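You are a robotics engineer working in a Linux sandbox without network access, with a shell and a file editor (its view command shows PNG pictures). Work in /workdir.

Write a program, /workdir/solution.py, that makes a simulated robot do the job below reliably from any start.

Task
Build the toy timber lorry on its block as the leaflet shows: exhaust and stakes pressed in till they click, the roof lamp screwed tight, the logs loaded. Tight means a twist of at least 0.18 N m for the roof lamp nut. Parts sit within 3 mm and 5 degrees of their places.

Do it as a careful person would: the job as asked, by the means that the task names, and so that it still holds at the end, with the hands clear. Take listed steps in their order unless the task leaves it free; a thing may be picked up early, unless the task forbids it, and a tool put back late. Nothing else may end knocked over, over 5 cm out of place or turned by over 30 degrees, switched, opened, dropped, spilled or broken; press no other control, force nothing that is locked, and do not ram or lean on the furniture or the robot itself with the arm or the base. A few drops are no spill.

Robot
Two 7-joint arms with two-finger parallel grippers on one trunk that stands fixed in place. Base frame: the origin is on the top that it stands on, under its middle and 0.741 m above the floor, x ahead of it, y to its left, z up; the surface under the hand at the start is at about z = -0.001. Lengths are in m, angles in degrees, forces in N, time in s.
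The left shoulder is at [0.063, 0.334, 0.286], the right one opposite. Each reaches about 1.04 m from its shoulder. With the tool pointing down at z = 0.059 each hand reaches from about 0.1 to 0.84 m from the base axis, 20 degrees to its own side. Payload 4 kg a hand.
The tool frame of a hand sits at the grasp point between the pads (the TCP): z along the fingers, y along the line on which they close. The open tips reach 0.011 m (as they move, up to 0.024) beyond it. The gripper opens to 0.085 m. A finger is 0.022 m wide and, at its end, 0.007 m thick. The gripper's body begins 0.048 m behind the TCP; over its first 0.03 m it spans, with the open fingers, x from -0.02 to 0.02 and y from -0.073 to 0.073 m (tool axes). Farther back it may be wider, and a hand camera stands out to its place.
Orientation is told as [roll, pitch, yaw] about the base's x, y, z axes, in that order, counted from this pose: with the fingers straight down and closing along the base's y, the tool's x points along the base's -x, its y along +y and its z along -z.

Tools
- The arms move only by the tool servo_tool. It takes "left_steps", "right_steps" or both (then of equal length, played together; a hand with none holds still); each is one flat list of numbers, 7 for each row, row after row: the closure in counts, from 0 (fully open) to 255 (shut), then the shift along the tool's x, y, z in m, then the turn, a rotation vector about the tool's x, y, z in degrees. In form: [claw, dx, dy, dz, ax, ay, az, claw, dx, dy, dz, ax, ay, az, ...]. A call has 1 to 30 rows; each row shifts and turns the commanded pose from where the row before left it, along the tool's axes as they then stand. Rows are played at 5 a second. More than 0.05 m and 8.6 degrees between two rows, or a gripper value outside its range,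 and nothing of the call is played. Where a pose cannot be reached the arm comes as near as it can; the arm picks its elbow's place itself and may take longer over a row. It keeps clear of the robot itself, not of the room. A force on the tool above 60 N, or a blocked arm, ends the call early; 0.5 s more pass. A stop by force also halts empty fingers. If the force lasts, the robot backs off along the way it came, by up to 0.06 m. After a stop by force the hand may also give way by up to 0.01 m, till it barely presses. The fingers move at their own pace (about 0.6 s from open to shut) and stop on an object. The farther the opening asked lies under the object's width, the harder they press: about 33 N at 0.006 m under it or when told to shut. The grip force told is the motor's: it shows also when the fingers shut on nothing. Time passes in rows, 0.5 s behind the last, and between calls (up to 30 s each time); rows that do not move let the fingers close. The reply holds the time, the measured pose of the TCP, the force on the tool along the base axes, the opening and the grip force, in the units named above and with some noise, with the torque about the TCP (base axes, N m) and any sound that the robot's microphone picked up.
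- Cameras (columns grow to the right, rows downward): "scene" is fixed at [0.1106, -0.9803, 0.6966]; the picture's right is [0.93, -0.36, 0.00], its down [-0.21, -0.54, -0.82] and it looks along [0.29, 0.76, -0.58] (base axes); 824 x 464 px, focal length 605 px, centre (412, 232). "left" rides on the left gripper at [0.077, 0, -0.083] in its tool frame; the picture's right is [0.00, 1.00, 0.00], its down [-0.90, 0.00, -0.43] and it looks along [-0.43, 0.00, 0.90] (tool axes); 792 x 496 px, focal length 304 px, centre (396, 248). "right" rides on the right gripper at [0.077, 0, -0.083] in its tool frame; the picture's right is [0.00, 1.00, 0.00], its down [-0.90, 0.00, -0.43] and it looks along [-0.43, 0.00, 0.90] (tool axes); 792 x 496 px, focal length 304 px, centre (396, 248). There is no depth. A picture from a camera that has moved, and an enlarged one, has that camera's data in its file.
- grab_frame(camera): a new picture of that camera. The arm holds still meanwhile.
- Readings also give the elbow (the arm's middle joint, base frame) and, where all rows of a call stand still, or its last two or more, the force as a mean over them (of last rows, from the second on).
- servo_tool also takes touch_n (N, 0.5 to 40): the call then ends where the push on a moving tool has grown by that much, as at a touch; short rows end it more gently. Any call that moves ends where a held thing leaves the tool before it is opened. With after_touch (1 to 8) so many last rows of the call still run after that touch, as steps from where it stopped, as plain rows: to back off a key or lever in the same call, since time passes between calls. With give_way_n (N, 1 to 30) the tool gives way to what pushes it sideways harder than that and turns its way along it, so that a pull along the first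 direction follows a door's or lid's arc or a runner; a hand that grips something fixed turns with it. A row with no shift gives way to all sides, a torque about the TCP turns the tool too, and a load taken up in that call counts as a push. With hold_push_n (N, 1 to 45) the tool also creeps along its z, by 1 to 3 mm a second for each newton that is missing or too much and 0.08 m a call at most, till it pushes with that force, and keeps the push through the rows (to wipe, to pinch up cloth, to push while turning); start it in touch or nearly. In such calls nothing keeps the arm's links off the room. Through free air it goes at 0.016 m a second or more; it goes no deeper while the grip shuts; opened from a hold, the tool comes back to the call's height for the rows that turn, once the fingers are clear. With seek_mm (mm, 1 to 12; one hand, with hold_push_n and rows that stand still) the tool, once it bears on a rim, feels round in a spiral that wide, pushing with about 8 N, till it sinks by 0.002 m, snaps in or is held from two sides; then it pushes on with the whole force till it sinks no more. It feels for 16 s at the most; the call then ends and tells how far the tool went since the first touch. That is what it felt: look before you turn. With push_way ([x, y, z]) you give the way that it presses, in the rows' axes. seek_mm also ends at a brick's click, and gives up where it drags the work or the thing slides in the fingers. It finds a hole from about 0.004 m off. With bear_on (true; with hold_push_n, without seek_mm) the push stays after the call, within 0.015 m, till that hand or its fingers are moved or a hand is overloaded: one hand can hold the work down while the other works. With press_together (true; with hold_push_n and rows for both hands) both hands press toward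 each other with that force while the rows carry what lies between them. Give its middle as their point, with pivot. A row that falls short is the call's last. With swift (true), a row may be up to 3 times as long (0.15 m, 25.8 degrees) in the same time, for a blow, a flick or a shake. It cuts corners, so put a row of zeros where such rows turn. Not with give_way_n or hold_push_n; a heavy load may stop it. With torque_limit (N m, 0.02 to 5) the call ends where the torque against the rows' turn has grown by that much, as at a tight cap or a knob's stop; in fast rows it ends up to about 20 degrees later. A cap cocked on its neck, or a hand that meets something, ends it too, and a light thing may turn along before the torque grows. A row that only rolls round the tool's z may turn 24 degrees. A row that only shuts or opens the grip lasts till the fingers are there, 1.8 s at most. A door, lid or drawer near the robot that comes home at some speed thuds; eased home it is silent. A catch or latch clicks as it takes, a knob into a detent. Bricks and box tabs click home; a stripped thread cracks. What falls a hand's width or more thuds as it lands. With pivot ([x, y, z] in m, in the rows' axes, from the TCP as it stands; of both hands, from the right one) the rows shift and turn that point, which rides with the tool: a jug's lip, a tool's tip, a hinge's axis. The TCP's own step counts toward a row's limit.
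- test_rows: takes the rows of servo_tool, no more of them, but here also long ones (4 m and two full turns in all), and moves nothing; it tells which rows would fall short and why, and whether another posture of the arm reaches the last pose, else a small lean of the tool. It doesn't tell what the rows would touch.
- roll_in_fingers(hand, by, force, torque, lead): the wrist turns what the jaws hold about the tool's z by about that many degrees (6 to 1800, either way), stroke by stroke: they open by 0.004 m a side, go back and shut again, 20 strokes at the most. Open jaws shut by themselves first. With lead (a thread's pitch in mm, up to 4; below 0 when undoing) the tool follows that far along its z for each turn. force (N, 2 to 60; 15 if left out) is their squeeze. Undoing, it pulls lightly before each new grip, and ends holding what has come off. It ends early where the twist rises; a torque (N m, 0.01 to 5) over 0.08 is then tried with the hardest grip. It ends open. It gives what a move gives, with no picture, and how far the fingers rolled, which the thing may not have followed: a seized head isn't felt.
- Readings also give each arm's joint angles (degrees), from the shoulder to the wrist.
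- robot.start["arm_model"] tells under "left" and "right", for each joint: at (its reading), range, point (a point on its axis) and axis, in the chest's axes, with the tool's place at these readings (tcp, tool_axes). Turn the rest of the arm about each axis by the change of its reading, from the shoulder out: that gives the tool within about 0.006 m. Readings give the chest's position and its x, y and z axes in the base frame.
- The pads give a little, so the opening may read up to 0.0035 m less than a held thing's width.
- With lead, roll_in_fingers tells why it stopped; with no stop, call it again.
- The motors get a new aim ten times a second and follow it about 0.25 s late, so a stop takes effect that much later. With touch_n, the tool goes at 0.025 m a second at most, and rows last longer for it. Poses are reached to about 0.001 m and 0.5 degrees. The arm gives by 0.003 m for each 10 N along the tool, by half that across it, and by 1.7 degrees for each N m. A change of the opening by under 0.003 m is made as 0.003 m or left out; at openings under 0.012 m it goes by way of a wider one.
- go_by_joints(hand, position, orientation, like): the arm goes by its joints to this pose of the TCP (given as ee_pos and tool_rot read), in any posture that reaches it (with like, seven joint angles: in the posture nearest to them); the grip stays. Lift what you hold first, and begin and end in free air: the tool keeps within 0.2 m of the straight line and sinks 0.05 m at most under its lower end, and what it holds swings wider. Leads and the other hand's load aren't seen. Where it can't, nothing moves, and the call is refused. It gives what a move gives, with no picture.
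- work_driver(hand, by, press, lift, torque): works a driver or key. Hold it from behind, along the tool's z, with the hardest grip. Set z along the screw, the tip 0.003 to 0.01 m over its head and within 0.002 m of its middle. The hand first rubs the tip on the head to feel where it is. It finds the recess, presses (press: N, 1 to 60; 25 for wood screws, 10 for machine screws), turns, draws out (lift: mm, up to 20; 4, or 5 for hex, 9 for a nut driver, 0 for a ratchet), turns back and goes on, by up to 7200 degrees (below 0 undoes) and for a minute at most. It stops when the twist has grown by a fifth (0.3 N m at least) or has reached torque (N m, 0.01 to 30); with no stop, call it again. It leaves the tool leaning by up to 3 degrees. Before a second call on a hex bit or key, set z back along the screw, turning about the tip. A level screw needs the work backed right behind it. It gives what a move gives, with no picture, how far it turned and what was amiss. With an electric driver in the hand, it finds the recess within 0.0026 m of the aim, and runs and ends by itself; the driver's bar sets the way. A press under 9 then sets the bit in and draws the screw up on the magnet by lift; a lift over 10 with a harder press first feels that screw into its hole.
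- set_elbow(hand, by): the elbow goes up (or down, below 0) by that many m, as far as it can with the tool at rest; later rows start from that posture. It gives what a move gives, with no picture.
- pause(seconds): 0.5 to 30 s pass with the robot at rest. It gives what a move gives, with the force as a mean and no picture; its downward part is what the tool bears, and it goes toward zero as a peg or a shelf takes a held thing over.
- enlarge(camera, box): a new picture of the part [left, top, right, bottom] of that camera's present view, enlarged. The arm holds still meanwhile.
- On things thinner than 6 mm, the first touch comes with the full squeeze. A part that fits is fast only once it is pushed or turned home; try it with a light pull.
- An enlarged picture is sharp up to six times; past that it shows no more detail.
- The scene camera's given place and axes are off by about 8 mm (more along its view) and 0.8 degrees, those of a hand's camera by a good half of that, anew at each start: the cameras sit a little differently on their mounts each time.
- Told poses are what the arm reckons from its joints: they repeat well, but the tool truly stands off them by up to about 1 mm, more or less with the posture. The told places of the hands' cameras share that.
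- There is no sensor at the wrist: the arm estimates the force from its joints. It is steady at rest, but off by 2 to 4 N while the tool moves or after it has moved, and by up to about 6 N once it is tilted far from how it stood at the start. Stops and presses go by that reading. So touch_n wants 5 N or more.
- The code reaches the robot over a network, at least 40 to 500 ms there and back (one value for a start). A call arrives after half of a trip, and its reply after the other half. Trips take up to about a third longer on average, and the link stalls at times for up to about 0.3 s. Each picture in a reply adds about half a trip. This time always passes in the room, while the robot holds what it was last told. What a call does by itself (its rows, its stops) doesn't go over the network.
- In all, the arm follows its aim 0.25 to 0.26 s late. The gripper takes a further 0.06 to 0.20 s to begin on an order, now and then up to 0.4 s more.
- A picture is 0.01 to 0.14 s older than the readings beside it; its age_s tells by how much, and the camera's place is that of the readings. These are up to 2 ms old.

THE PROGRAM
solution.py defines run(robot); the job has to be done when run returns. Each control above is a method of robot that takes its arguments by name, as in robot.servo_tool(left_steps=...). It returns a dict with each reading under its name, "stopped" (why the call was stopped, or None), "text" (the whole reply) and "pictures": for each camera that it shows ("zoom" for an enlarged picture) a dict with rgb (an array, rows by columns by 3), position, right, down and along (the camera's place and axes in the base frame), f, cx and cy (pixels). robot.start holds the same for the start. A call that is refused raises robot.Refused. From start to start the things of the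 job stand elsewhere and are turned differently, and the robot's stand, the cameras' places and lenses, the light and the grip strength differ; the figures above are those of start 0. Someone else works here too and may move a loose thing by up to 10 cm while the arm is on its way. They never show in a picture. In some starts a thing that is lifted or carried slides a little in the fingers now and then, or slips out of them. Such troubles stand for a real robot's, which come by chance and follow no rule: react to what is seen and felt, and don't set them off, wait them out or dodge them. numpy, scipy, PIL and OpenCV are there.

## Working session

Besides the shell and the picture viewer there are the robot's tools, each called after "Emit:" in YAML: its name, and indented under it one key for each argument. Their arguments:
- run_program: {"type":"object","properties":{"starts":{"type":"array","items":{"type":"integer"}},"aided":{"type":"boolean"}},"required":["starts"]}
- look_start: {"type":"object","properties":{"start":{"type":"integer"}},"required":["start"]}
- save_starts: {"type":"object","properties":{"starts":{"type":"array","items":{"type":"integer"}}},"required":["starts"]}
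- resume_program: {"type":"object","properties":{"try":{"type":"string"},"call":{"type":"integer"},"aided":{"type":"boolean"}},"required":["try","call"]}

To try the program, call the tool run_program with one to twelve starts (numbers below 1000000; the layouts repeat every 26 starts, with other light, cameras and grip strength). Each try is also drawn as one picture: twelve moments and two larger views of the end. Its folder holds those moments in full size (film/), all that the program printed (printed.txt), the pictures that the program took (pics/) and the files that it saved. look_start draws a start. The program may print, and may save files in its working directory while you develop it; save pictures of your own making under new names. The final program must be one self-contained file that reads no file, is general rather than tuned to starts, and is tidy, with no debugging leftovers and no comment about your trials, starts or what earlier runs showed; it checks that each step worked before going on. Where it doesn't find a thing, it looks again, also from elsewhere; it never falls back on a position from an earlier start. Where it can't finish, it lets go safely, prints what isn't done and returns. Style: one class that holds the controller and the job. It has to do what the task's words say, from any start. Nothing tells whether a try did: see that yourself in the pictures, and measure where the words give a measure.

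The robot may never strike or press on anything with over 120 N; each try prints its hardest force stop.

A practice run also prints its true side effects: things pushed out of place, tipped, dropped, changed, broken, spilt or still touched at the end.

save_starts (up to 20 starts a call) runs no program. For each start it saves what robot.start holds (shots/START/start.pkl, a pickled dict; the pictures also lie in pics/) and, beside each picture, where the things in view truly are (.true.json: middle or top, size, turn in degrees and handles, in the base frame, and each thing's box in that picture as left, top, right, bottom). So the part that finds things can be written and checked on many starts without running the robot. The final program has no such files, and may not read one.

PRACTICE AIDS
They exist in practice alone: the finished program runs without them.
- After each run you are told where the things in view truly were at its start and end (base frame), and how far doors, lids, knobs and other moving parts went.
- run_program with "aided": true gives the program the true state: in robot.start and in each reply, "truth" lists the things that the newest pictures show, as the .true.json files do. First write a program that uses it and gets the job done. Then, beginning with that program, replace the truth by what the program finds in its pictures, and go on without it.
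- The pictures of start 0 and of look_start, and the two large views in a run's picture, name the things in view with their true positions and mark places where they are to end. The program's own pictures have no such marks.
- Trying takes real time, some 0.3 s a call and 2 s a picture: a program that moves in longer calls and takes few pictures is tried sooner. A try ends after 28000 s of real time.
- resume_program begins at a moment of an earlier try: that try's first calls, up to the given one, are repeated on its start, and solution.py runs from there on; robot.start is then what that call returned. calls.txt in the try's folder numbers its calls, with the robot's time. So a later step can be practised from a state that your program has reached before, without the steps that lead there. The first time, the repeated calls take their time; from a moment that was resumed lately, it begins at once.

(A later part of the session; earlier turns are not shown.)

```bash
cd /workdir/dev; cat src/30_fit.py src/40_arm.py
```

```text
# ---------------------------------------------------------------- fitting shapes to pictures

def camera_of(picture):
    return pose_of(Rotation.from_matrix(np.c_[picture["right"], picture["down"], picture["along"]]).as_matrix(),
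                   picture["position"])


def make_view(picture, camera, covers=()):
    """A picture with its camera's pose, its gradients and the (shape, pose) pairs that cover part of it."""
    rgb = np.asarray(picture["rgb"], np.float32)
    soft = cv2.GaussianBlur(rgb, (0, 0), 0.8)
    level = cv2.GaussianBlur(rgb, (0, 0), 2.5).mean(axis=2) + 40
    slopes = [cv2.Sobel(soft, cv2.CV_32F, dx, 1 - dx, scale=1 / 8) for dx in (1, 0)]
    grain = 1.5 * np.median(np.linalg.norm(slopes[0][::3, ::3], axis=2) / level[::3, ::3])
    return SimpleNamespace(rgb=soft, slopes=slopes, level=level, grain=max(grain, 0.003), camera=camera,
                           f=float(picture["f"]), middle=np.array([picture["cx"], picture["cy"]], float) - 0.5,
                           limit=np.array(rgb.shape[1::-1]) - 1, covers=list(covers), gaps=None)


def project(view, points):
    """Pixels and depths of points."""
    local = (points - view.camera[:3, 3]) @ view.camera[:3, :3]
    depth = np.maximum(local[..., 2], 1e-4)
    return local[..., :2] / depth[..., None] * view.f + view.middle, depth


def rays_through(view, pixels):
    flat = (np.asarray(pixels, float) - view.middle) / view.f
    return np.concatenate([flat, np.ones_like(flat[..., :1])], axis=-1) @ view.camera[:3, :3].T


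def on_level(view, pixels, height):
    """The points at a given height that the pixels show."""
    rays = rays_through(view, pixels)
    return view.camera[:3, 3] + rays * ((height - view.camera[2, 3]) / np.minimum(rays[..., 2:], -1e-3))


def sample(image, pixels):
    pixels = pixels.astype(np.float32)
    return cv2.remap(image, pixels[..., 0], pixels[..., 1], cv2.INTER_LINEAR, borderMode=cv2.BORDER_CONSTANT)


def colours_at(view, points):
    column, row = np.clip(np.round(project(view, points)[0]), 0, view.limit).astype(int).T
    return view.rgb[row, column].swapaxes(0, -2)


def in_sight(view, points, others=()):
    """Which points lie in the picture and behind nothing that is known."""
    pixels, depth = project(view, points)
    seen = (depth > 0.02) & (pixels > 2).all(axis=1) & (pixels < view.limit - 2).all(axis=1)
    eye = view.camera[:3, 3]
    for shape, pose in view.covers + list(others):
        index = np.flatnonzero(seen)
        rays = points[index] - eye
        centre = apply(pose, shape.centre) - eye
        close = np.linalg.norm(np.cross(unit(rays), centre), axis=1) < shape.size
        if close.any():
            hit = cast(shape, apply(inverse(pose), eye), rays[close] @ pose[:3, :3], -0.1 * MM)[0]
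            seen[index[close][hit < 1]] = False
    return seen


def edge_samples(view, shape, pose, others=(), most=500):
    """The visible edge samples of a shape: own points, pixels, normals in the picture and metres per pixel."""
    own, along = outline(shape, apply(inverse(pose), view.camera[:3, 3]), 4 * most)
    keep = np.flatnonzero(in_sight(view, apply(pose, own), others))
    keep = keep[evenly(len(keep), most)]
    own, along = own[keep], along[keep]
    pixels, depth = project(view, apply(pose, own))
    tangent = project(view, apply(pose, own + along * 0.1 * MM))[0] - pixels
    keep = np.linalg.norm(tangent, axis=1) * depth / view.f > 0.025 * MM
    return own[keep], pixels[keep], unit(tangent[keep])[:, ::-1] * (1, -1), depth[keep] / view.f


def edges_across(view, pixels, normals, span):
    """The picture's edges along each normal: their offsets in pixels and their strengths from 0 to 1."""
    steps = np.arange(-span - 1, span + 2)
    tangents = normals[:, ::-1] * (1, -1)
    grid = pixels[:, None] + steps[:, None] * normals[:, None]
    gx, gy = (sum(sample(slope, grid + side * tangents[:, None]) for side in (-2, 0, 2)) / 3 for slope in view.slopes)
    nx, ny = normals.T[:, :, None, None].astype(np.float32)
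    across, aside = np.linalg.norm(gx * nx + gy * ny, axis=2), np.linalg.norm(gx * ny - gy * nx, axis=2)
    before, here, after = across[:, :-2], across[:, 1:-1], across[:, 2:]
    contrast = np.maximum(across - 1.5 * aside, 0)[:, 1:-1] / (sample(view.level, grid)[:, 1:-1] + 1e-3)
    contrast = np.maximum(contrast - view.grain, 0)
    strength = contrast / (contrast + 0.02) * ((here > before) & (here >= after))
    places = steps[1:-1] + np.clip((after - before) / (2 * (2 * here - before - after) + 1e-6), -0.5, 0.5)
    best = np.argsort(-strength, axis=1)[:, :5]
    return np.take_along_axis(places, best, axis=1), np.take_along_axis(strength, best, axis=1)


def pull_of_edges(view, found, pose, blur):
    """How the picture's edges pull on the samples: points, directions, distances, weights and agreement."""
    own, pixels, normals, scale, offsets, strengths = found
    points = apply(pose, own)
    now, depth = project(view, points)
    gaps = (offsets - ((now - pixels) * normals).sum(axis=1, keepdims=True)) * scale[:, None]
    width = np.maximum(blur, 0.8 * scale)
    votes = strengths * np.exp(-0.5 * (gaps / width[:, None]) ** 2)
    total = votes.sum(axis=1)
    gap = (votes ** 2 * gaps).sum(axis=1) / ((votes ** 2).sum(axis=1) + 1e-12)
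    way = np.c_[normals, -(normals * (now - view.middle)).sum(axis=1) / view.f] @ view.camera[:3, :3].T
    return points, way, gap, total / (total + 0.3) / width ** 2, votes.max(axis=1)


def gather_edges(view, shape, pose, reach, others=()):
    own, pixels, normals, scale = edge_samples(view, shape, pose, others)
    if len(own) < 4:
        return None
    span = int(np.clip(reach / np.median(scale), 3, 70))
    return (own, pixels, normals, scale) + edges_across(view, pixels, normals, span)


def fit(shape, pose, views, spread, others=(), reach=4 * MM, axes=None, anchor=None):
    """Fits a shape's pose to the edges in the views; tells what share of its edges agree, and how many more than half.

    spread is how far the pose may differ from the anchor: three shifts (m) and three turns (degrees) in the given axes.
    """
    anchor = pose if anchor is None else anchor
    basis = np.kron(np.eye(2), np.eye(3) if axes is None else axes[:3, :3])
    prior = basis @ np.diag(np.r_[spread[:3], np.radians(spread[3:])] ** -2.0) @ basis.T
    size = 6 + 3 * len(views)
    slack = np.zeros((len(views), 3))
    slack_prior = np.repeat([(0.5 * MM) ** -2] * (len(views) - 1) + [(0.05 * MM) ** -2], 3)
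    agreement = [np.zeros(1)]
    while reach > 0.45 * MM:
        found = [gather_edges(view, shape, shift(*s) @ pose, reach, others) for view, s in zip(views, slack)]
        for blur in reach * np.array([0.5, 0.4, 0.3, 0.25]):
            matrix, vector, agreement = np.zeros((size, size)), np.zeros(size), [np.zeros(1)]
            matrix[:6, :6], vector[:6] = prior, -prior @ difference(pose, anchor)
            matrix[6:, 6:], vector[6:] = np.diag(slack_prior), -slack_prior * slack.ravel()
            for i, view in enumerate(views):
                if found[i] is not None:
                    points, way, gap, weight, votes = pull_of_edges(view, found[i], shift(*slack[i]) @ pose, blur)
                    rows = np.zeros((len(gap), size))
                    rows[:, :3] = rows[:, 6 + 3 * i:9 + 3 * i] = way
                    rows[:, 3:6] = np.cross(points - pose[:3, 3], way)
                    matrix += rows.T @ (rows * weight[:, None])
                    vector += rows.T @ (weight * gap)
                    agreement.append(pull_of_edges(view, found[i], shift(*slack[i]) @ pose, 0.3 * MM)[4])
            step = np.linalg.solve(matrix, vector)
            pose, slack = nudged(pose, step[:6]), slack + step[6:].reshape(-1, 3)
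        reach /= 2
    agreement = np.minimum(2 * np.concatenate(agreement), 1)
    return SimpleNamespace(pose=pose, share=agreement.sum() / max(len(agreement), 20), support=(agreement - 0.5).sum())


def edge_gaps(view):
    """For each of eight directions of the normal, every pixel's distance to the nearest edge of that direction."""
    if view.gaps is None:
        gx, gy = view.slopes
        xx, xy, yy = (cv2.GaussianBlur((a * b).sum(axis=2), (0, 0), 0.7) for a, b in ((gx, gx), (gx, gy), (gy, gy)))
        way = np.arctan2(2 * xy, xx - yy) / 2
        contrast = np.sqrt(np.hypot(xx - yy, 2 * xy)) / view.level * 1e4
        least = (view.grain + 0.006) * 1e4
        edges = cv2.Canny((contrast * np.cos(way)).astype(np.int16), (contrast * np.sin(way)).astype(np.int16),
                          least, 2 * least, L2gradient=True) > 0
        aligned = [edges & (np.abs(np.cos(way - k * np.pi / 8)) > 0.94) for k in range(8)]
        view.gaps = np.stack([cv2.distanceTransform(np.uint8(~a), cv2.DIST_L2, 3).clip(0, 60) for a in aligned])
        view.gaps = np.uint8(view.gaps * 4)
    return view.gaps


def match(shape, pose, shifts, views, slack, others=(), most=80):
    """For each shift of the pose, the share of the shape's edges that lie within the slack of an edge in the views."""
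    total, count = np.zeros(len(shifts)), 0
    for view in views:
        own, _, normals, scale = edge_samples(view, shape, pose, others, most)
        way = np.round(np.arctan2(normals[:, 1], normals[:, 0]) * 8 / np.pi).astype(int) % 8
        pixels = np.clip(np.round(project(view, apply(pose, own) + shifts[:, None])[0]), 0, view.limit).astype(int)
        gaps = edge_gaps(view)[way, pixels[..., 1], pixels[..., 0]] * (scale / 4)
        total, count = total + np.maximum(1 - (gaps / (slack + scale)) ** 2, 0).sum(axis=1), count + len(own)
    return total / max(count, most / 4)


# ---------------------------------------------------------------- the arms' geometry

DOWN = np.diag([-1.0, 1.0, -1.0, 1.0])
JOINT_LIMITS = np.array([168, 120, 170, 141, 160, 111, 169])


def tool_pose(place, yaw=0.0, pitch=0.0, roll=0.0):
    """The tool's pose from its place and the angles that the robot tells."""
    return pose_of(Rotation.from_euler("xyz", (roll, pitch, yaw), degrees=True).as_matrix(), place) @ DOWN


def backed(tool, by):
    """The tool drawn back as nearly upward as it can go without sweeping the pads across what lies between them."""
    return shift(*by * unit(Z - tool[:3, 1] * tool[2, 1])) @ tool


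def make_arm(model, chest):
    """The arm's joint axes, joint points and tool pose with all joints at zero."""
    axes, points = unit(np.array(model["axis"], float)), np.array(model["point"], float) + chest
    tool = pose_of(Rotation.from_matrix(np.array(model["tool_axes"]).T).as_matrix(), np.add(model["tcp"], chest))
    for i, angle in enumerate(model["at"]):
        back = shift(*points[i]) @ turn(axes[i], -angle) @ shift(*-points[i])
        axes[i:], points[i:], tool = axes[i:] @ back[:3, :3].T, apply(back, points[i:]), back @ tool
    return SimpleNamespace(axes=axes, points=points, tool=tool)


def forward(arm, joints):
    """The tool's pose at these joint angles."""
    pose = np.eye(4)
    for axis, point, angle in zip(arm.axes, arm.points, joints):
        pose = pose @ shift(*point) @ turn(axis, angle) @ shift(*-point)
    return pose @ arm.tool


def elbow_and_wrist(arm, tool):
    """Where the raised elbow and the wrist are for a tool pose."""
    shoulder = np.r_[arm.points[0, :2], arm.points[1, 2]]
    upper, fore = np.diff(arm.points[[1, 3, 5], 2])
    wrist = apply(tool, Z * (arm.points[5, 2] - arm.tool[2, 3]))
    way, apart = unit(wrist - shoulder), np.linalg.norm(wrist - shoulder)
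    along = (apart ** 2 + upper ** 2 - fore ** 2) / (2 * apart)
    return shoulder + way * along + unit(Z - way * way[2]) * np.sqrt(max(upper ** 2 - along ** 2, 0)), wrist


def posture(arm, tools):
    """Joint angles, with the elbow up, for tool poses, and by how many degrees they stay within the joints' range."""
    tools = np.asarray(tools)
    shoulder, elbow, wrist = arm.points[[1, 3, 5]]
    upper, fore, aside = elbow[2] - shoulder[2], wrist[2] - elbow[2], wrist[1] - arm.points[0, 1]
    sense = np.sign(arm.axes.sum(axis=1))
    to_wrist = tools[..., :3, 3] - tools[..., :3, 2] * (arm.tool[2, 3] - wrist[2]) - (*arm.points[0, :2], shoulder[2])
    out = np.sqrt(np.maximum((to_wrist[..., :2] ** 2).sum(axis=-1) - aside ** 2, 1e-6))
    swing = np.arctan2(to_wrist[..., 1], to_wrist[..., 0]) - np.arctan2(aside, out)
    cosine = (out ** 2 + to_wrist[..., 2] ** 2 - upper ** 2 - fore ** 2) / (2 * upper * fore)
    bend = np.arccos(np.clip(cosine, -1, 1))
    lean = np.arctan2(out, to_wrist[..., 2]) - np.arctan2(fore * np.sin(bend), upper + fore * np.cos(bend))
    forearm = Rotation.from_euler("ZY", np.stack([swing, lean + bend], axis=-1).reshape(-1, 2)).as_matrix()
    rest = forearm.reshape(tools[..., :3, :3].shape).swapaxes(-1, -2) @ tools[..., :3, :3] @ arm.tool[:3, :3].T
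    joints = np.degrees(np.stack([swing, lean, 0 * lean, bend, np.arctan2(rest[..., 1, 2], rest[..., 0, 2]),
                                  np.arccos(np.clip(rest[..., 2, 2], -1, 1)),
                                  np.arctan2(rest[..., 2, 1], -rest[..., 2, 0])], axis=-1)) * sense
    margin = (JOINT_LIMITS - np.abs(joints)).min(axis=-1)
    return joints, np.minimum(margin, np.minimum(np.degrees(bend) - 18, np.abs(joints[..., 5]) - 14))


def strain(joints, margin):
    """A cost for postures near the joints' ends or folded up over the shoulder."""
    return np.maximum(25 - margin, 0) / 12 + np.maximum(-5 - joints[..., 1], 0) / 20
```

```bash
cd /workdir/dev; cat src/50_board.py src/55_grips.py
```

```text
# ---------------------------------------------------------------- finding things in pictures

def locate_board(views):
    """The rough pose of the green board, whichever way round, and how well the views bear it out."""
    cell = 0.01
    ground = grid(np.arange(-0.2, 1.2, cell), np.arange(-0.9, 0.9, cell), [0.01])
    green, seen = np.zeros((2, len(ground)), np.float32)
    for view in views:
        visible = in_sight(view, ground)
        dark_green = np.log(colours_at(view, ground[visible]) + 3) @ (-1, 1.15, -0.3) + 0.725
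        green[visible] += np.clip(dark_green / 0.08, -1, 1)
        seen[visible] += 1
    evidence = (green / np.maximum(seen, 1)).reshape(140, -1)
    around = grid(*[np.arange(-50, 51) * cell] * 2, [0])
    best = (-np.inf, None)
    for yaw in range(-180, 0, 3):
        beyond = (np.abs(apply(turn(Z, -yaw), around)[:, :2]) - BOARD_SIZE / 2).max(axis=1)
        kernel = np.select([beyond < -0.05, beyond < 0, beyond < 0.05], [0.25, 1, -1]).reshape(101, 101)
        scores = cv2.filter2D(evidence, -1, kernel / kernel[kernel > 0].sum(), borderType=cv2.BORDER_CONSTANT).ravel()
        scores[ground[:, 0] < 0.15] = -1
        if scores.max() > best[0]:
            best = (scores.max(), shift(*ground[scores.argmax()]) @ turn(Z, yaw))
    return best[::-1]


def best_match(shape, poses, shifts, views, slack, others=(), most=80):
    """The best of the poses, each tried with every shift, and its score."""
    scores = np.array([match(shape, pose, shifts, views, slack, others, most) for pose in poses])
    i, j = np.unravel_index(scores.argmax(), scores.shape)
    return shift(*shifts[j]) @ poses[i], scores[i, j]


def square(reach, step, heights=(0,)):
    """Level shifts up to the reach, at each of the heights."""
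    ticks = np.arange(-round(reach / step), round(reach / step) + 1) * step
    return grid(ticks, ticks, heights)


def fit_board(rough, views):
    fits = []
    for way in (0, 180):
        poses = [rough @ turn(Z, way + angle) for angle in range(-3, 4)]
        start = best_match(BOARD, poses, square(0.03, 5 * MM, (-0.01, 0, 0.01)), views, 5 * MM)[0]
        fits.append(fit(BOARD, start, views, [0.02, 0.02, 0.01, 0.01, 0.01, 2], reach=8 * MM))
    return max(fits, key=lambda found: found.share)


def fit_leaflet(board, views):
    """The leaflet leans back behind the board."""
    poses = [board @ shift(0, 0.21, -7 * MM) @ turn(Z, angle) @ turn(X, 60.4) for angle in range(-16, 17, 2)]
    start = best_match(LEAFLET, poses, square(0.09, 6 * MM), views, 5 * MM, most=120)[0]
    return fit(LEAFLET, start, views, [0.02, 0.02, 2 * MM, 1, 0.01, 3], reach=8 * MM, axes=board)


def hues_at(view, points):
    return np.log(colours_at(view, points) + 3) @ HUES


def note_backdrop(view, board, others):
    """Notes in the view the hues of the board's green and of the table."""
    spots = square(0.6, 0.012)
    beyond = (np.abs(spots[:, :2]) - BOARD_SIZE / 2).max(axis=1)
    spots = apply(board, spots)
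    seen = in_sight(view, spots, others)
    mat, table = (hues_at(view, spots[seen & part]) for part in (beyond < -0.01, (beyond > 0.02) & (beyond < 0.2)))
    usual = np.array([0.6, 0.27, 0.15])
    view.table = np.median(table, axis=0) if len(table) > 30 else None
    if len(mat) > 30:
        view.mat = np.median(mat[mat[:, 1] <= np.percentile(mat[:, 1], 40)], axis=0)
    else:
        view.mat = (np.median(np.log(view.rgb[::8, ::8] + 3), axis=(0, 1)) @ HUES if view.table is None else view.table) - usual
    view.table = view.mat + usual if view.table is None else view.table


def likeness(view, points, paints):
    """How likely it is, by the colour alone, that the view shows one of the paints at the points."""
    hues = hues_at(view, points) - view.mat
    classes = dict(PAINTS, mat=((0, 0, 0), (0.3, 0.04, 0.05)), table=(view.table - view.mat, (0.15, 0.04, 0.06)))
    density = {name: (1 + (((hues - mean) / spread) ** 2).sum(axis=1) / 6) ** -4.5 / np.prod(spread)
               for name, (mean, spread) in classes.items()}
    own = sum(density[name] for name in paints if name in density)
    return own / (own + density["mat"] + density["table"] + 0.3 * sum(density.values()) - 0.3 * own + 0.3)


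def resting(shape, face):
    """The shape's pose when it lies on that face, with its heart over the origin."""
    x, y, _ = apply(face, shape.heart)
    return shift(-x, -y, -apply(face, shape.box)[:, 2].min()) @ face


def footprint(shape, pose, cell):
    """The cells that the shape covers as seen from above."""
    spots = square(shape.size * 1.3 + 0.02, cell)
    return np.uint8(np.isfinite(top_of([(shape, pose)], spots))).reshape(round(len(spots) ** 0.5), -1)


def edge_field(image):
    """Two planes that tell the doubled direction of the image's edges, each edge with a strength near 1."""
    gx, gy = (cv2.Sobel(np.float32(image), cv2.CV_32F, dx, 1 - dx, scale=1 / 8).reshape(*image.shape[:2], -1) for dx in (1, 0))
    field = ((gx + 1j * gy) ** 2).sum(axis=2)
    field /= np.abs(field) + 0.04 ** 2
    return np.stack([field.real, field.imag])


def correlate(image, kernel):
    return cv2.filter2D(image, -1, np.float32(kernel), borderType=cv2.BORDER_CONSTANT)


def propose(kind, face, views, spots, others, most):
    """Rough poses at which the colours and edges in the views suggest a part that lies on this face."""
    shape, rest, size = SHAPES[kind], resting(SHAPES[kind], face), spots.shape[:2]
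    points = spots.reshape(-1, 3) + apply(rest, shape.heart) * Z
    paints = {"wheel set": ["tyre", "cream"], "cab": ["red", "cream"]}.get(kind, shape.paint[:1])
    clues, count = np.zeros((3, len(points)), np.float32), np.zeros(len(points), np.float32)
    for view in views:
        seen = in_sight(view, points, others)
        clues[0, seen] += likeness(view, points[seen], paints)
        clues[1:, seen] += edge_field(np.log(colours_at(view, points) + 3).reshape(*size, 3)).reshape(2, -1)[:, seen]
        count[seen] += 1
    chances, *edges = (clues / np.maximum(count, 1)).reshape(3, *size)
    cell = np.linalg.norm(spots[0, 1, :2] - spots[0, 0, :2])
    upright = kind in SPINS and abs(face[2, :3] @ SPINS[kind]) > 0.9
    yaws, scores = [0] if upright else np.arange(0, 180, 4 if shape.size > 0.1 else 6 if shape.size > 0.05 else 15), []
    for yaw in yaws:
        inside = footprint(shape, turn(Z, yaw) @ rest, cell)
        rim, border = cv2.dilate(inside, np.ones((9, 9))) - cv2.dilate(inside, np.ones((3, 3))), edge_field(inside)
        scores.append(np.maximum(correlate(chances, inside / inside.sum() - 0.8 * rim / rim.sum()), 0)
                      + EW * sum(map(correlate, edges, border / np.hypot(*border).sum())))
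    scores = np.array(scores)
    best, found = scores.max(axis=0), []
    while len(found) < most and best.max() > 0.1:
        i, j = np.unravel_index(best.argmax(), best.shape)
        found.append((best[i, j], shift(*spots[i, j]), yaws[scores[:, i, j].argmax()], rest))
        best[np.linalg.norm(spots[..., :2] - spots[i, j, :2], axis=2) < np.clip(0.6 * shape.size, 0.02, 0.04)] = 0
    return found


def painted(view, shape, pose, others, ticks, grow):
    """Points on the shape that the view shows, their paints, and the area that each stands for."""
    eye, (pixels, depths) = view.camera[:3, 3], project(view, apply(pose, shape.box))
    rays = rays_through(view, grid(*np.linspace(pixels.min(axis=0), pixels.max(axis=0), ticks).T))
    depth, solid = cast(shape, apply(inverse(pose), eye), rays @ pose[:3, :3], grow)
    points, paints = eye + rays[depth < 9] * depth[depth < 9, None], shape.paint[solid[depth < 9]]
    seen = in_sight(view, points, others)
    return points[seen], paints[seen], np.ptp(pixels, axis=0).prod() * (depths.mean() / view.f / ticks) ** 2


def colouring(shape, pose, views, others):
    """How well the colours in the views suit the shape at this pose, from 0 to 1."""
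    chances = [np.zeros(1)]
    for view in views:
        points, paints, _ = painted(view, shape, pose, others, 24, -0.5 * MM)
        chances += [likeness(view, points[paints == paint], [paint]) for paint in PAINTS if paint in paints]
    return np.concatenate(chances).mean()


def red_misfit(shape, pose, views, others):
    """The area in square mm over which the views show red where the shape has none, or none where it has."""
    misfit = 0.0
    for view in views if "red" in shape.paint else []:
        points, paints, area = painted(view, shape, pose, others, 48, 0.0)
        red = hues_at(view, points)[:, 1] - view.mat[1] > 0.45
        misfit += ((red != (paints == "red")) & (paints != "hole")).sum() * area / MM ** 2
    return misfit


def showing(views, shape, pose, most=3):
    """The views that show the shape best."""
    shown = [(in_sight(view, apply(pose, shape.box)).mean() * (1 + 0.2 * view.f / project(view, pose[:3, 3])[1] * MM), i)
             for i, view in enumerate(views)]
    return [views[i] for share, i in sorted(shown, reverse=True)[:most] if share > 0.3]


def examine(kind, proposal, views, others):
    """Fits a proposal to the edges, each way round, and rates it by edges and colours together."""
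    shape, (_, place, yaw, rest) = SHAPES[kind], proposal
    views = showing(views, shape, place @ turn(Z, yaw) @ rest)
    if not views:
        return None
    sides = np.ptp(apply(rest, shape.box)[:, :2], axis=0)
    upright = kind in SPINS and abs(rest[2, :3] @ SPINS[kind]) > 0.9
    ways = [0] if upright or kind in ("log", "wheel set") else range(0, 360, 90 if sides.max() < 1.4 * sides.min() else 180)
    turns = [0] if upright else np.arange(-3, 4) * (2 if shape.size > 0.1 else 4 if shape.size > 0.05 else 10)
    shifts = square(np.clip(0.25 * shape.size, 9 * MM, 0.024), 2.5 * MM)
    starts = [best_match(shape, [place @ turn(Z, yaw + way + angle) @ rest for angle in turns], shifts, views, 3 * MM, others)
              for way in ways]
    if max(score for _, score in starts) < 0.4:
        return None
    fits = [fit(shape, pose, views, [6 * MM, 6 * MM, 3 * MM, 8, 8, 10], others) for pose, score in starts
            if score > max(score for _, score in starts) - 0.12]
    best = max(fits, key=lambda found: found.support)
    best.colour = colouring(shape, best.pose, views, others)
    best.rating = best.share + 0.5 * min(best.colour, 0.5)
    return best


def detect(kind, count, views, spots, others, taken=(), hints=()):
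    """Up to so many parts of a kind, at the hinted poses or over a grid of spots, apart from the poses already taken."""
    shape, found = SHAPES[kind], []

    def apart(pose, poses):
        return all(np.linalg.norm(apply(pose, shape.heart) - apply(other, shape.heart)) > 0.012 for other in poses)

    for pose in hints:
        one = fit(shape, pose, showing(views, shape, pose) or views[:1], [3 * MM, 3 * MM, 0.3 * MM, 0.3, 0.3, 1], others)
        one.rating, one.hint = one.share + 0.5 * min(colouring(shape, one.pose, views, others), 0.5), 1
        if one.rating > 0.9 and apart(one.pose, taken) and len(found) < count:
            found.append(one)
    if len(found) == count:
        return found
    for faces, sure in ((RESTS[kind][:1], 1.0), (RESTS[kind][1:], 1.05)):
        proposals = [(face, proposal) for face in faces
                     for proposal in propose(kind, FACES[face], views, spots, others, count + len(taken) + 11)]
        proposals = sorted(proposals, key=lambda pair: -pair[1][0])[:count + len(taken) + max(11, 3 * len(faces))]
        for rank, (face, proposal) in enumerate(proposals):
            if sum(one.rating > sure for one in found) >= count and (
                    rank > count + 2 or proposal[0] < 0.7 * min(one.hint for one in found)):
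                break
            one = examine(kind, proposal, views, others)
            if one and apart(one.pose, taken):
                one.rating, one.hint = one.rating - 0.03 * (face > 0), proposal[0]
                ranked, found = sorted(found + [one], key=lambda other: -other.rating), []
                for other in ranked:
                    if len(found) < count and apart(other.pose, [kept.pose for kept in found]):
                        found.append(other)
        if sum(one.rating > 1.0 for one in found) >= count and kind != "nut":
            break
    return [one for one in found if one.rating > 0.72]


# ---------------------------------------------------------------- grips and steps

# Where a part can be pinched: the point between the pads, the closing line, the width there, how far the fingertips
# may reach beyond the point (best first) and a cost. Lengths are in mm.
PINCHES = {
    "underframe": [((5, 0, 11), Y, 40, (6, 2), 0), ((-10, 0, 11), Y, 40, (6, 2), 0.7)],
    "wheel set": [((0, 37.85, 15), Y, 13.3, (5.5, 3.5), 0), ((0, 37.85, 0), X, 46, (4,), 6)],
    "deck": [((x, 0, 6), Y, 58, (3.5, 1.5), cost) for x, cost in ((16, 1), (21, 0.5), (27, 0), (11, 1.5))],
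    "exhaust": [((0, 0, 38), Y, 14, (9, 2.5), 0)],
    "bonnet": [((0, 0, 14), Y, 43.9, (5, 1, -3), 0), ((0.5, 0, 14), X, 44.9, (5, 1, -3), 2), ((0, 0, 13.9), Z, 27.8, (5, -3), 2)],
    "cab": [((0, 0, 32), Y, 57.2, (4, -3), 0), ((0, 0, 32), X, 53.3, (4, -3), 2), ((0, 0, 27), Z, 54, (3, -4), 2)],
    "nut": [((0, 0, 7.5), Y, 30, (5, 3), 0), ((0, 0, 10), Y, 30, (3,), 1)],
    "stake": [((0, 0, 33), Y, 12, (9, 2.5), 0)],
    "log": [((x, 0, 0), Y, 16.3, (5.3, 3), cost) for x, cost in ((0, 0), (-12, 1), (12, 1))],
}

# The leaflet's steps: the part, the part that takes it, its place on the block, and how deep it goes in (mm).
STEPS = ([("underframe", "block", (0, 0, 30), 9)] + [("wheel set", "underframe", (x, 0, 45), 14) for x in (72, -30, -82)]
         + [("deck", "underframe", (0, 0, 52), 77), ("exhaust", "deck", (9, -19, 54), 10), ("bonnet", "deck", (96, 0, 64), 9),
            ("cab", "deck", (45.5, 0, 64), 65), ("nut", "cab", (50, 0, 118), 11)]
         + [("stake", "deck", (x, y, 54), 10) for x, y in STAKE_HOLES]
         + [("log", "deck", place, 40) for place in ((-57, -8, 72.2), (-57, 8, 72.2), (-57, 0, 86.2))])
PRESS_FITS = ("exhaust", "stake")
THREAD = 12 * MM
ORIGINS = {"block": (0, 0, 0), **{kind: place for kind, _, place, _ in STEPS}}
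SOCKETS = {"stake": [shift(x * MM, -0.095, 2 * MM) for x in (185.5, 229.5, 273.5, 317.5)],
           "exhaust": [shift(-0.3005, 0.1215, 2 * MM)]}


@lru_cache
def grips_of(kind):
    """The tool poses, in a part's own axes, at which it can be held, with their widths and costs."""
    grips = []
    for point, closing, width, reaches, cost in PINCHES[kind]:
        ahead = -X if closing is Z else -Z
        straight = pose_of(np.c_[np.cross(closing, ahead), closing, ahead], np.array(point) * MM)
        for tilt, flip, rank, aside in grid(range(0, 360, 15), (0, 180), range(len(reaches)), (0, -8, 8)):
            if aside == 0 or tilt % 90:
                pose = straight @ turn(Y, tilt) @ turn(Z, flip) @ shift(aside * MM, 0, reaches[rank] * MM - finger_reach(width * MM))
                grips.append((pose, width * MM, cost + 0.6 * rank + 1.5 * (aside != 0) + 0.4 * (tilt != 0)))
    return SimpleNamespace(**dict(zip(("poses", "widths", "costs"), map(np.array, zip(*grips)))))


@lru_cache
def symmetries(kind):
    """The turns that leave a part as it is."""
    spins = [turn(SPINS[kind], angle) for angle in range(0, 360, 10)] if kind in SPINS else [np.eye(4)]
    return np.array(spins + [spin @ turn(Z, 180) for spin in spins if kind in ("wheel set", "log")])


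@lru_cache
def skin_of(kind):
    """Points that outline a part."""
    shape = SHAPES[kind]
    return np.r_[shape.edge[evenly(len(shape.edge), 150)], shape.bulges[::4, :3]]


def unspun(kind, pose, like):
    """The same pose of a round part, spun to come as near as it can to another pose."""
    if kind not in SPINS:
        return pose
    return pose @ turn(SPINS[kind], np.degrees(rotvec(inverse(pose) @ like) @ SPINS[kind]))


def levelled(kind, pose):
    """The same pose of a round part, spun so that one of its own axes lies level."""
    if kind not in SPINS or abs(pose[2, :3] @ SPINS[kind]) > 0.999:
        return pose
    across = X if SPINS[kind] is Y else Y
    angle = np.degrees(np.arctan2(-pose[2, :3] @ across, pose[2, :3] @ np.cross(SPINS[kind], across)))
    return pose @ turn(SPINS[kind], (angle + 90) % 180 - 90)


def look_alikes(kind, pose):
    """The poses that a part's outline alone does not tell from this one."""
    quarters, over = [turn(Z, angle) for angle in (0, 90, 180, 270)], [np.eye(4), turn(Y, 180)]
    turns = {"nut": over + [turn(Y, 90), turn(Y, -90), turn(X, 90), turn(X, -90)], "stake": over, "exhaust": over,
             "block": quarters[::2], "underframe": quarters[::2], "deck": [a @ b for a in over for b in quarters[::2]],
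             "bonnet": [a @ b for a in over for b in quarters], "cab": [a @ b for a in FACES for b in quarters]}
    centre = shift(0, 0, 6 * MM) if kind == "deck" else shift(*SHAPES[kind].centre)
    return [pose @ centre @ one @ inverse(centre) for one in turns.get(kind, [np.eye(4)])]


def merged(placed):
    """One shape made of (shape, place) pairs."""
    whole = SimpleNamespace(**{name: np.concatenate([getattr(shape, name) for shape, _ in placed])
                               for name in ("half", "radial", "radius", "paint", "along")})
    whole.middle, whole.edge = (np.vstack([getattr(shape, name) + place for shape, place in placed]) for name in ("middle", "edge"))
    whole.bulges = np.vstack([shape.bulges + np.r_[place, np.zeros(11)] for shape, place in placed])
    return with_bounds(whole)
```

```bash
cd /workdir/dev; cat src/60_base.py
```

```text
# ---------------------------------------------------------------- the controller

HANDS = {"left": 1, "right": -1}
OPEN = 0.0853
PICTURE = np.array([792, 496])
SIGHT = np.array([-np.sin(np.radians(9)), 0, np.cos(np.radians(9))])


class Trouble(Exception):
    """A step went wrong; the job may try it again."""


class Unreached(Trouble):
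    """The arm could not take up a pose."""


class LorryBuilder:
    def __init__(self, robot):
        self.robot, self.reading = robot, robot.start
        self.arms = {hand: make_arm(robot.start["arm_model"][hand], robot.start["chest position"]) for hand in HANDS}
        self.claws, self.aims = dict.fromkeys(HANDS, 0), {hand: self.tool(hand) for hand in HANDS}
        self.told_mounts = {hand: inverse(self.tool(hand)) @ camera_of(robot.start["pictures"][hand]) for hand in HANDS}
        self.mounts = dict(self.told_mounts)
        self.lenses = {hand: robot.start["pictures"][hand]["f"] for hand in HANDS}
        self.parked = set()
        self.fixtures = [(STAND, np.eye(4)), (TABLE, shift(z=0.28))]
        self.things, self.held, self.heard, self.trouble = [], None, "", ""
        self.steps = [SimpleNamespace(kind=kind, host=host, place=np.array(place) * MM, depth=depth * MM, part=None, doubt=None)
                      for kind, host, place, depth in STEPS]
        self.board, self.floor, self.avoided, self.block_lost = None, [], [], False

    # ------------------------------------------------------------ readings and moves

    def command(self, name, **arguments):
        try:
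            reply = getattr(self.robot, name)(**arguments)
        except self.robot.Refused as refusal:
            raise Unreached(str(refusal)) from refusal
        if "left_ee_pos" in reply:
            self.reading = reply
        if "hand" in arguments:
            self.aims[arguments["hand"]] = self.tool(arguments["hand"])
        self.heard += " ".join(row for row in reply["text"].splitlines() if row.startswith("heard"))
        self.log_call(name, arguments, reply)  #DBG
        return reply

    def tool(self, hand):
        roll, pitch, yaw = self.reading[hand + "_tool_rot"]
        return tool_pose(self.reading[hand + "_ee_pos"], yaw, pitch, roll)

    def width(self, hand):
        return self.reading[hand + "_width"]

    def joints(self, hand):
        return np.array(self.reading[hand + "_joint angles"], float)

    def set_fingers(self, hand, width):
        self.claws[hand] = int(np.clip(round(255 * (1 - width / OPEN)), 0, 255))
        self.command("servo_tool", **{hand + "_steps": [self.claws[hand]] + [0] * 6})

    def follow(self, hand, poses, stride=0.035, swing=7.5, **options):
        """Moves the tool straight from pose to pose, in rows no longer than the stride, and tells why it stopped."""
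        path, rows = [self.aims[hand]], []
        for pose in poses:
            metres, degrees = offset(pose, path[-1])
            count = int(max(metres / stride, degrees / swing) + 0.999) or 1
            step = difference(pose, path[-1]) / count
            for _ in range(count):
                path.append(nudged(path[-1], step))
                row = inverse(path[-2]) @ path[-1]
                rows.append([self.claws[hand], *row[:3, 3], *np.degrees(rotvec(row))])
        for first in range(0, len(rows), 30):
            stopped = self.command("servo_tool", **{hand + "_steps": np.ravel(rows[first:first + 30]).tolist()}, **options)["stopped"]
            self.note_aim(hand, path[first:first + 31], stopped)
            if stopped:
                return stopped
        return None

    def note_aim(self, hand, path, stopped):
        """Keeps track of the commanded pose, from which the next rows count; the measured one scatters about it."""
        aim, tool = path[-1], self.tool(hand)
        if stopped and "row's line" in stopped:
            poses = [nudged(a, t * difference(b, a)) for a, b in zip(path, path[1:]) for t in np.arange(1, 6) / 5]
            aim = min(poses, key=lambda pose: np.linalg.norm(pose[:3, 3] - tool[:3, 3]))
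        elif stopped:
            aim = tool
        metres, degrees = offset(aim, tool)
        pressing = np.linalg.norm(self.reading[hand + "_contact_force"]) > 4
        if not pressing:
            aim = nudged(aim, difference(tool, aim) * (0.25 if metres < 2.5 * MM and degrees < 1.5 else 1))
        self.aims[hand] = aim

    def arrived(self, hand, goal, metres=4 * MM, degrees=2.0):
        return all(np.less(offset(self.tool(hand), goal), (metres, degrees)))

    def go_by_joints(self, hand, goal):
        angles = Rotation.from_matrix((goal @ DOWN)[:3, :3]).as_euler("xyz", degrees=True)
        self.command("go_by_joints", hand=hand, position=goal[:3, 3].tolist(), orientation=angles.tolist(),
                     like=posture(self.arms[hand], goal)[0].tolist())

    def bodies(self, *without):
        """Everything known that stands about, as (shape, pose) pairs."""
        return self.fixtures + [(thing.shape, thing.pose) for thing in self.things
                                if thing is not self.held and all(thing is not other for other in without)]

    def room_for(self, hand, tool, width, bodies, load=None, far=0.03):
        """The least gap that the hand, its forearm and a load, given in the tool's axes, leave to the bodies."""
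        model = hand_model(round(width / MM))
        elbow, wrist = elbow_and_wrist(self.arms[hand], tool)
        links = np.r_[np.linspace(apply(tool, -0.24 * Z), wrist, 3), np.linspace(wrist, elbow, 7)[1:5]]
        own = model.points if load is None else np.r_[model.points, load]
        radii = np.r_[model.radii, np.zeros(len(own) - len(model.radii)), np.full(len(links), 0.05)]
        return clearance(np.r_[apply(tool, own), links], radii, bodies, far)

    def route(self, hand, goal):
        """Poses that lead over everything in the way to above the goal, or None."""
        arm, start = self.arms[hand], self.tool(hand)
        first, last = posture(arm, [start, goal])[0]
        first[6] += 360 * round((self.joints(hand)[6] - first[6]) / 360)
        count = int(max(np.abs(last - first).max() / 6.5, offset(goal, start)[0] / 0.03)) + 2
        poses = [start] + [forward(arm, joints) for joints in np.linspace(first, last, count)[1:-1]] + [goal]
        heights = np.linspace(start[2, 3], goal[2, 3], count)
        load = None if self.held is None else apply(self.held.in_hand, skin_of(self.held.kind))
        bodies = self.bodies()

        def room(i):
            return self.room_for(hand, raised(poses[i], heights[i] - poses[i][2, 3]), self.width(hand), bodies, load)

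        for i in range(1, count - 1):
            while room(i) < 0.02 and heights[i] < 0.55:
                heights[i] += 0.015
        if heights.max() >= 0.55:
            return None
        heights = np.maximum(heights, np.maximum(np.r_[heights[1:], 0], np.r_[0, heights[:-1]]))
        heights = np.minimum(np.maximum.accumulate(heights), np.maximum.accumulate(heights[::-1])[::-1])
        return [raised(pose, height - pose[2, 3]) for pose, height in zip(poses, heights)]

    def travel(self, hand, goal):
        """Takes the hand to a pose in free air, with the other hand out of the way."""
        self.park(next(other for other in HANDS if other != hand))
        self.parked.discard(hand)
        self.fly(hand, goal)

    def fly(self, hand, goal):
        path = self.route(hand, goal)
        if path:
            self.follow(hand, path)
        self.check_hold(hand)
        if not path or not self.arrived(hand, path[-1], 10 * MM, 4):
            self.log("fly by joints", path is None, offset(self.tool(hand), goal))  #DBG
            self.follow(hand, [raised(self.tool(hand), max(0.33 - self.tool(hand)[2, 3], 0))])
            path = [raised(goal, max(0.33 - goal[2, 3], 0))]
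            self.go_by_joints(hand, path[-1])
            if not self.arrived(hand, path[-1], 10 * MM, 4):
                raise Unreached("the arm does not get there")
        if not self.arrived(hand, goal):
            self.follow(hand, [goal], 0.02)
        self.check_hold(hand)
        if not self.arrived(hand, goal, 6 * MM, 3):
            raise Unreached("the arm does not get there")

    def park(self, hand):
        if hand not in self.parked:
            self.fly(hand, tool_pose((0.3, 0.6 * HANDS[hand], 0.36), 180 + 45 * HANDS[hand]))
            self.parked.add(hand)

    # ------------------------------------------------------------ pictures

    def enlarge(self, hand, left, top, wide):
        wide = min(wide, PICTURE[0])
        size = PICTURE * wide / PICTURE[0]
        corner = np.clip((left, top), 0, PICTURE - size)
        return self.command("enlarge", camera=hand, box=np.r_[corner, corner + size].tolist())["pictures"]["zoom"]

    def photograph(self, hand, points=None):
        """A view from the hand's camera, enlarged so far that it just shows the points."""
        if points is None:
            picture = self.enlarge(hand, 172, 0, 448)
        else:
            lens = SimpleNamespace(camera=self.tool(hand) @ self.mounts[hand], f=self.lenses[hand], middle=PICTURE / 2)
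            pixels = np.clip(project(lens, points)[0], 0, PICTURE)
            size = PICTURE * max((np.ptp(pixels, axis=0) / PICTURE).max(), 1 / 6)
            picture = self.enlarge(hand, *(pixels.min(axis=0) + pixels.max(axis=0) - size) / 2, size[0])
        tool = camera_of(picture) @ inverse(self.told_mounts[hand])
        view = make_view(picture, tool @ self.mounts[hand], [(hand_model(round(self.width(hand) / MM)), tool)])
        view.tool = tool
        if self.floor:
            note_backdrop(view, self.board, self.fixtures[:2])
        self.log_view(hand, picture, view)  #DBG
        return view

    def settle(self):
        self.command("pause", seconds=0.6)

    def calibrate(self, hand):
        """Finds how the camera truly sits on the hand from the look of the finger pads."""
        self.set_fingers(hand, 0.079)
        self.settle()
        picture = self.enlarge(hand, 216, 215, 360)
        self.log_pads(hand, picture)  #DBG
        self.told_mounts[hand] = inverse(self.tool(hand)) @ camera_of(picture)
        pads, view = pads_shape(self.width(hand)), make_view(picture, self.told_mounts[hand])
        shifts = grid(*[np.arange(-18, 19, 1.5) * MM] * 3)
        scores = match(pads, np.eye(4), shifts, [view], 1.2 * MM)
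        fits = [fit(pads, shift(*shifts[i]), [view], [0.01] * 3 + [0.6] * 3, reach=2 * MM) for i in np.argsort(-scores)[:3]]
        best = max(fits, key=lambda found: found.share)
        self.log("pads", hand, difference(best.pose, np.eye(4)) * ([1e3] * 3 + [57.3] * 3), best.share, scores.max())  #DBG
        self.mounts[hand] = inverse(best.pose) @ self.told_mounts[hand]

    def viewpoint(self, target, span, way=-Z, hands=HANDS):
        """A hand and a tool pose whose camera sees the target from the span, as nearly along the way as can be."""
        angles = grid((-25, 0, 25), (-35, -20, -5, 9, 25, 40), range(0, 360, 15))
        tools = np.tile(np.eye(4), (len(angles), 1, 1))
        tools[:, :3, :3] = Rotation.from_euler("xyz", angles, degrees=True).as_matrix() @ DOWN[:3, :3]
        sights = tools[:, :3, :3] @ SIGHT
        tools[:, :3, 3] = target - span * sights - tools[:, :3, :3] @ self.mounts["left"][:3, 3]
        options = []
        for hand in hands:
            joints, margin = posture(self.arms[hand], tools)
            cost = (np.degrees(np.arccos(np.clip(sights @ way, -1, 1))) / 12 + np.abs(joints - self.joints(hand)).max(axis=1) / 90
                    + strain(joints, margin) + 0.5 * (hand in self.parked))
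            options += [(cost[i], hand, i) for i in np.flatnonzero(margin > 6)]
        bodies = self.bodies()
        for _, hand, i in sorted(options):
            eye = target - span * sights[i]
            if self.room_for(hand, tools[i], self.width(hand), bodies) > 0.02 and not any(
                    cast(shape, apply(inverse(pose), eye), (target - eye)[None] @ pose[:3, :3])[0][0] < 1 - 0.05 / span
                    for shape, pose in bodies if shape is not TABLE):
                return hand, tools[i]
        raise Trouble("no place to look from")

    def look_at(self, target, span, points=None, **wishes):
        hand, tool = self.viewpoint(target, span, **wishes)
        self.travel(hand, tool)
        self.settle()
        return self.photograph(hand, points)

    # ------------------------------------------------------------ the survey

    def wake(self):
        """Lifts both hands above everything and sets up their cameras."""
        for hand in HANDS:
            self.follow(hand, [raised(self.tool(hand), max(0.36 - self.tool(hand)[2, 3], 0))])
        for hand in sorted(HANDS, key=lambda h: -HANDS[h] * self.tool(h)[1, 3]):
            self.park(hand)
            self.calibrate(hand)

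    def overview(self):
        """Views of the whole board and the table around it, from high up."""
        first = [make_view(picture, camera_of(picture)) for name, picture in self.robot.start["pictures"].items()]
        for view, name in zip(first, self.robot.start["pictures"]):
            if name in HANDS:
                view.covers = [(hand_model(85), view.camera @ inverse(self.told_mounts[name]))]
        views, aims = [], []
        for _ in range(12):
            self.board, score = locate_board(first + views + views)
            self.log("board", self.board[:3, 3], np.degrees(rotvec(self.board)), score)  #DBG
            spots = [spot for spot in apply(self.board, grid((-0.32, 0, 0.32), (-0.14, 0.14), [0]))
                     if all(np.linalg.norm(spot - aim) > 0.07 for aim in aims)]
            if not spots:
                break
            aims.append(min(spots, key=lambda spot: np.linalg.norm(spot - (aims[-1] if aims else Y))))
            views.append(self.look_at(aims[-1], 0.5))
        return views

    def survey(self):
        """Finds the board, the leaflet and all the parts."""
        views = self.overview()
        board = fit_board(self.board, views)
        leaflet = fit_leaflet(board.pose, views)
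        self.log("board", pp(board.pose), board.share, "leaflet", pp(inverse(board.pose) @ leaflet.pose), leaflet.share)  #DBG
        if board.share < 0.55:
            raise Trouble("the parts board is not to be seen")
        self.board = board.pose
        self.floor = [(BOARD, self.board), (TABLE, raised(self.board, -BOARD_THICKNESS))]
        self.fixtures = [(STAND, np.eye(4)), (LEAFLET, leaflet.pose)] + self.floor
        for view in views:
            note_backdrop(view, self.board, self.fixtures[:2])
        for kind in COUNTS:
            self.discover(kind, views, self.ground(apply(self.board, corners((-0.62, -0.42, 0), (0.55, 0.45, 0)))))

    # ------------------------------------------------------------ keeping track of the parts

    def of_kind(self, kind):
        return [thing for thing in self.things if thing.kind == kind]

    def screens(self, *without):
        """The bodies that can hide something from a camera."""
        return [body for body in self.bodies(*without) if body[0] is not TABLE]

    def ground(self, around, cell=3 * MM):
        """A grid of spots on the table and the board that spans the given points."""
        xs, ys = (np.arange(low, high, cell) for low, high in zip(around.min(axis=0)[:2], around.max(axis=0)))
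        spots = grid(xs, ys, [0.0])
        lorry = [(thing.shape, thing.pose) for thing in self.things if thing.placed]
        spots[:, 2] = np.maximum(np.minimum(top_of(self.floor, spots), self.board[2, 3]), top_of(lorry, spots))
        return spots.reshape(len(xs), len(ys), 3)

    def discover(self, kind, views, spots):
        """Adds the parts of a kind that are missing, as far as the views show them."""
        known = [thing.pose for thing in self.of_kind(kind)]
        if len(known) < COUNTS[kind]:
            hints = [self.board @ socket for socket in SOCKETS.get(kind, [])]
            for one in detect(kind, COUNTS[kind] - len(known), views, spots, self.screens(), known, hints):
                self.things.append(SimpleNamespace(kind=kind, shape=SHAPES[kind], pose=one.pose, placed=False, clear=False, tries=0))
                self.log("found", kind, pp(one.pose), "%.2f %.2f" % (one.share, one.rating), self.error(self.things[-1]))  #DBG

    def forget(self, thing):
        self.things = [other for other in self.things if other is not thing]

    def search(self, kind, near):
        """Looks for a missing part: about the given point first, then farther and farther around it."""
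        count = len(self.of_kind(kind))
        ring = [turn(Z, angle)[:3, 0] for angle in (0, 90, 180, 270)]
        aims = [(near, 0.36, -Z), (near, 0.36, unit(0.5 * Y - Z)), (near, 0.36, unit(-0.5 * Y - Z))]
        aims += [(near + 0.2 * way, 0.42, -Z) for way in ring]
        aims += [(spot, 0.5, -Z) for spot in apply(self.board, grid((-0.42, -0.14, 0.14, 0.42), (-0.24, 0.16), [0]))]
        views = []
        for aim, span, way in aims:
            aim = np.r_[aim[:2], self.board[2, 3]]
            try:
                views.append(self.look_at(aim, span, way=way))
            except Trouble:
                continue
            self.discover(kind, views[-3:], self.ground(aim + corners(-0.6 * span * np.ones(3), 0.6 * span * np.ones(3))))
            if len(self.of_kind(kind)) > count:
                return
        raise Trouble(f"the {kind} is nowhere to be seen")

    def repose(self, thing, pose):
        """The pose in which a loose part would stand in its socket or rest on level ground, if it does."""
        for socket in SOCKETS.get(thing.kind, []):
            if offset(pose, self.board @ socket)[0] < 8 * MM and pose[2, 2] > 0.95:
                return shift(*pose[:2, 3], (self.board @ socket)[2, 3])
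        pose = levelled(thing.kind, pose)
        up = np.abs(pose[2, :3]).argmax()
        axis = np.cross(pose[:3, up] * np.sign(pose[2, up]), Z)
        heart = apply(pose, thing.shape.heart)
        pose = shift(*heart) @ turn(unit(axis), np.degrees(np.arcsin(np.linalg.norm(axis)))) @ shift(*-heart) @ pose
        body = apply(pose, grid(*np.linspace(thing.shape.low, thing.shape.high, 14).T))
        under = top_of(self.bodies(thing), body)
        return raised(pose, under.max() - body[:, 2].min()) if np.ptp(under) < MM else None

    def refit(self, thing, views, reach=0.012):
        """Fits a loose part anew to close views, and notes whether they settle which way round it lies."""
        kind, shape, others, fits = thing.kind, thing.shape, self.screens(thing), []
        heart, free = apply(thing.pose, shape.heart), [6 * MM] * 3 + [10] * 3
        poses = [shift(*heart) @ turn(Z, angle * min(0.1 / shape.size, 4)) @ shift(*-heart) @ thing.pose for angle in range(-2, 3)]
        start = best_match(shape, poses, square(reach, 1.5 * MM, np.arange(-2, 3) * reach / 3), views, 2 * MM, others)[0]
        start = levelled(kind, unspun(kind, fit(shape, start, views, free, others, 3 * MM).pose, thing.pose))
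        for pose in [start] if thing.clear else look_alikes(kind, start):
            found = fit(shape, pose, views, free, others, 2 * MM if pose is start else 3 * MM)
            resting_pose = self.repose(thing, found.pose)
            if resting_pose is not None:
                level = fit(shape, resting_pose, views, [6 * MM, 6 * MM, 0.3 * MM, 0.02, 0.02, 10], others, 2 * MM)
                found = level if level.share > found.share - 0.06 else found
            found.pose = levelled(kind, unspun(kind, found.pose, pose))
            found.misfit = red_misfit(shape, found.pose, views, others)
            fits.append(found)
        best, *rivals = sorted(fits, key=lambda found: found.misfit / 2 - found.support)
        colour = colouring(shape, best.pose, views, others)
        self.log("refit", kind, pp(best.pose), "share %.2f colour %.2f" % (best.share, colour), [(round(f.support), round(f.misfit)) for f in [best] + rivals[:4]], self.error(thing, best.pose))  #DBG
        if best.share + 0.5 * min(colour, 0.5) < 0.72:
            return False

        def beaten(rival):
            same_up = rival.pose[:3, 2] @ best.pose[:3, 2] > 0.95
            if offset(unspun(kind, rival.pose, best.pose), best.pose)[1] < 18 or rival.misfit - best.misfit > 50:
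                return True
            return best.support - rival.support > (4 if kind in SPINS else 9) and not (same_up and "red" in shape.paint)

        thing.pose, thing.clear = best.pose, all(map(beaten, rivals))
        return True

    def around(self, thing, margin=0.02):
        return apply(thing.pose, corners(thing.shape.low - margin, thing.shape.high + margin))

    def lose(self, thing, near):
        self.forget(thing)
        self.search(thing.kind, near)

    def locate(self, thing, views, reach=0.012):
        """Refits a loose part; one that has gone is searched for."""
        if not self.refit(thing, views, reach):
            self.lose(thing, thing.pose[:3, 3])
            raise Trouble(f"the {thing.kind} is not where it was")

    def inspect(self, thing, views=()):
        """Looks at a part from several sides, until it is plain which way round it lies."""
        views, front = list(views), np.degrees(np.arctan2(thing.pose[1, 0], thing.pose[0, 0]))
        for turns in (35, 200, 110, 290):
            way = unit(-Z - 0.65 * turn(Z, front + turns)[:3, 0])
            views.append(self.look_at(apply(thing.pose, thing.shape.heart), max(0.22, 2.6 * thing.shape.size),
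                                      self.around(thing), way=way))
            self.locate(thing, views)
            if thing.clear and len(views) > 1:
                return
        thing.clear = True
```

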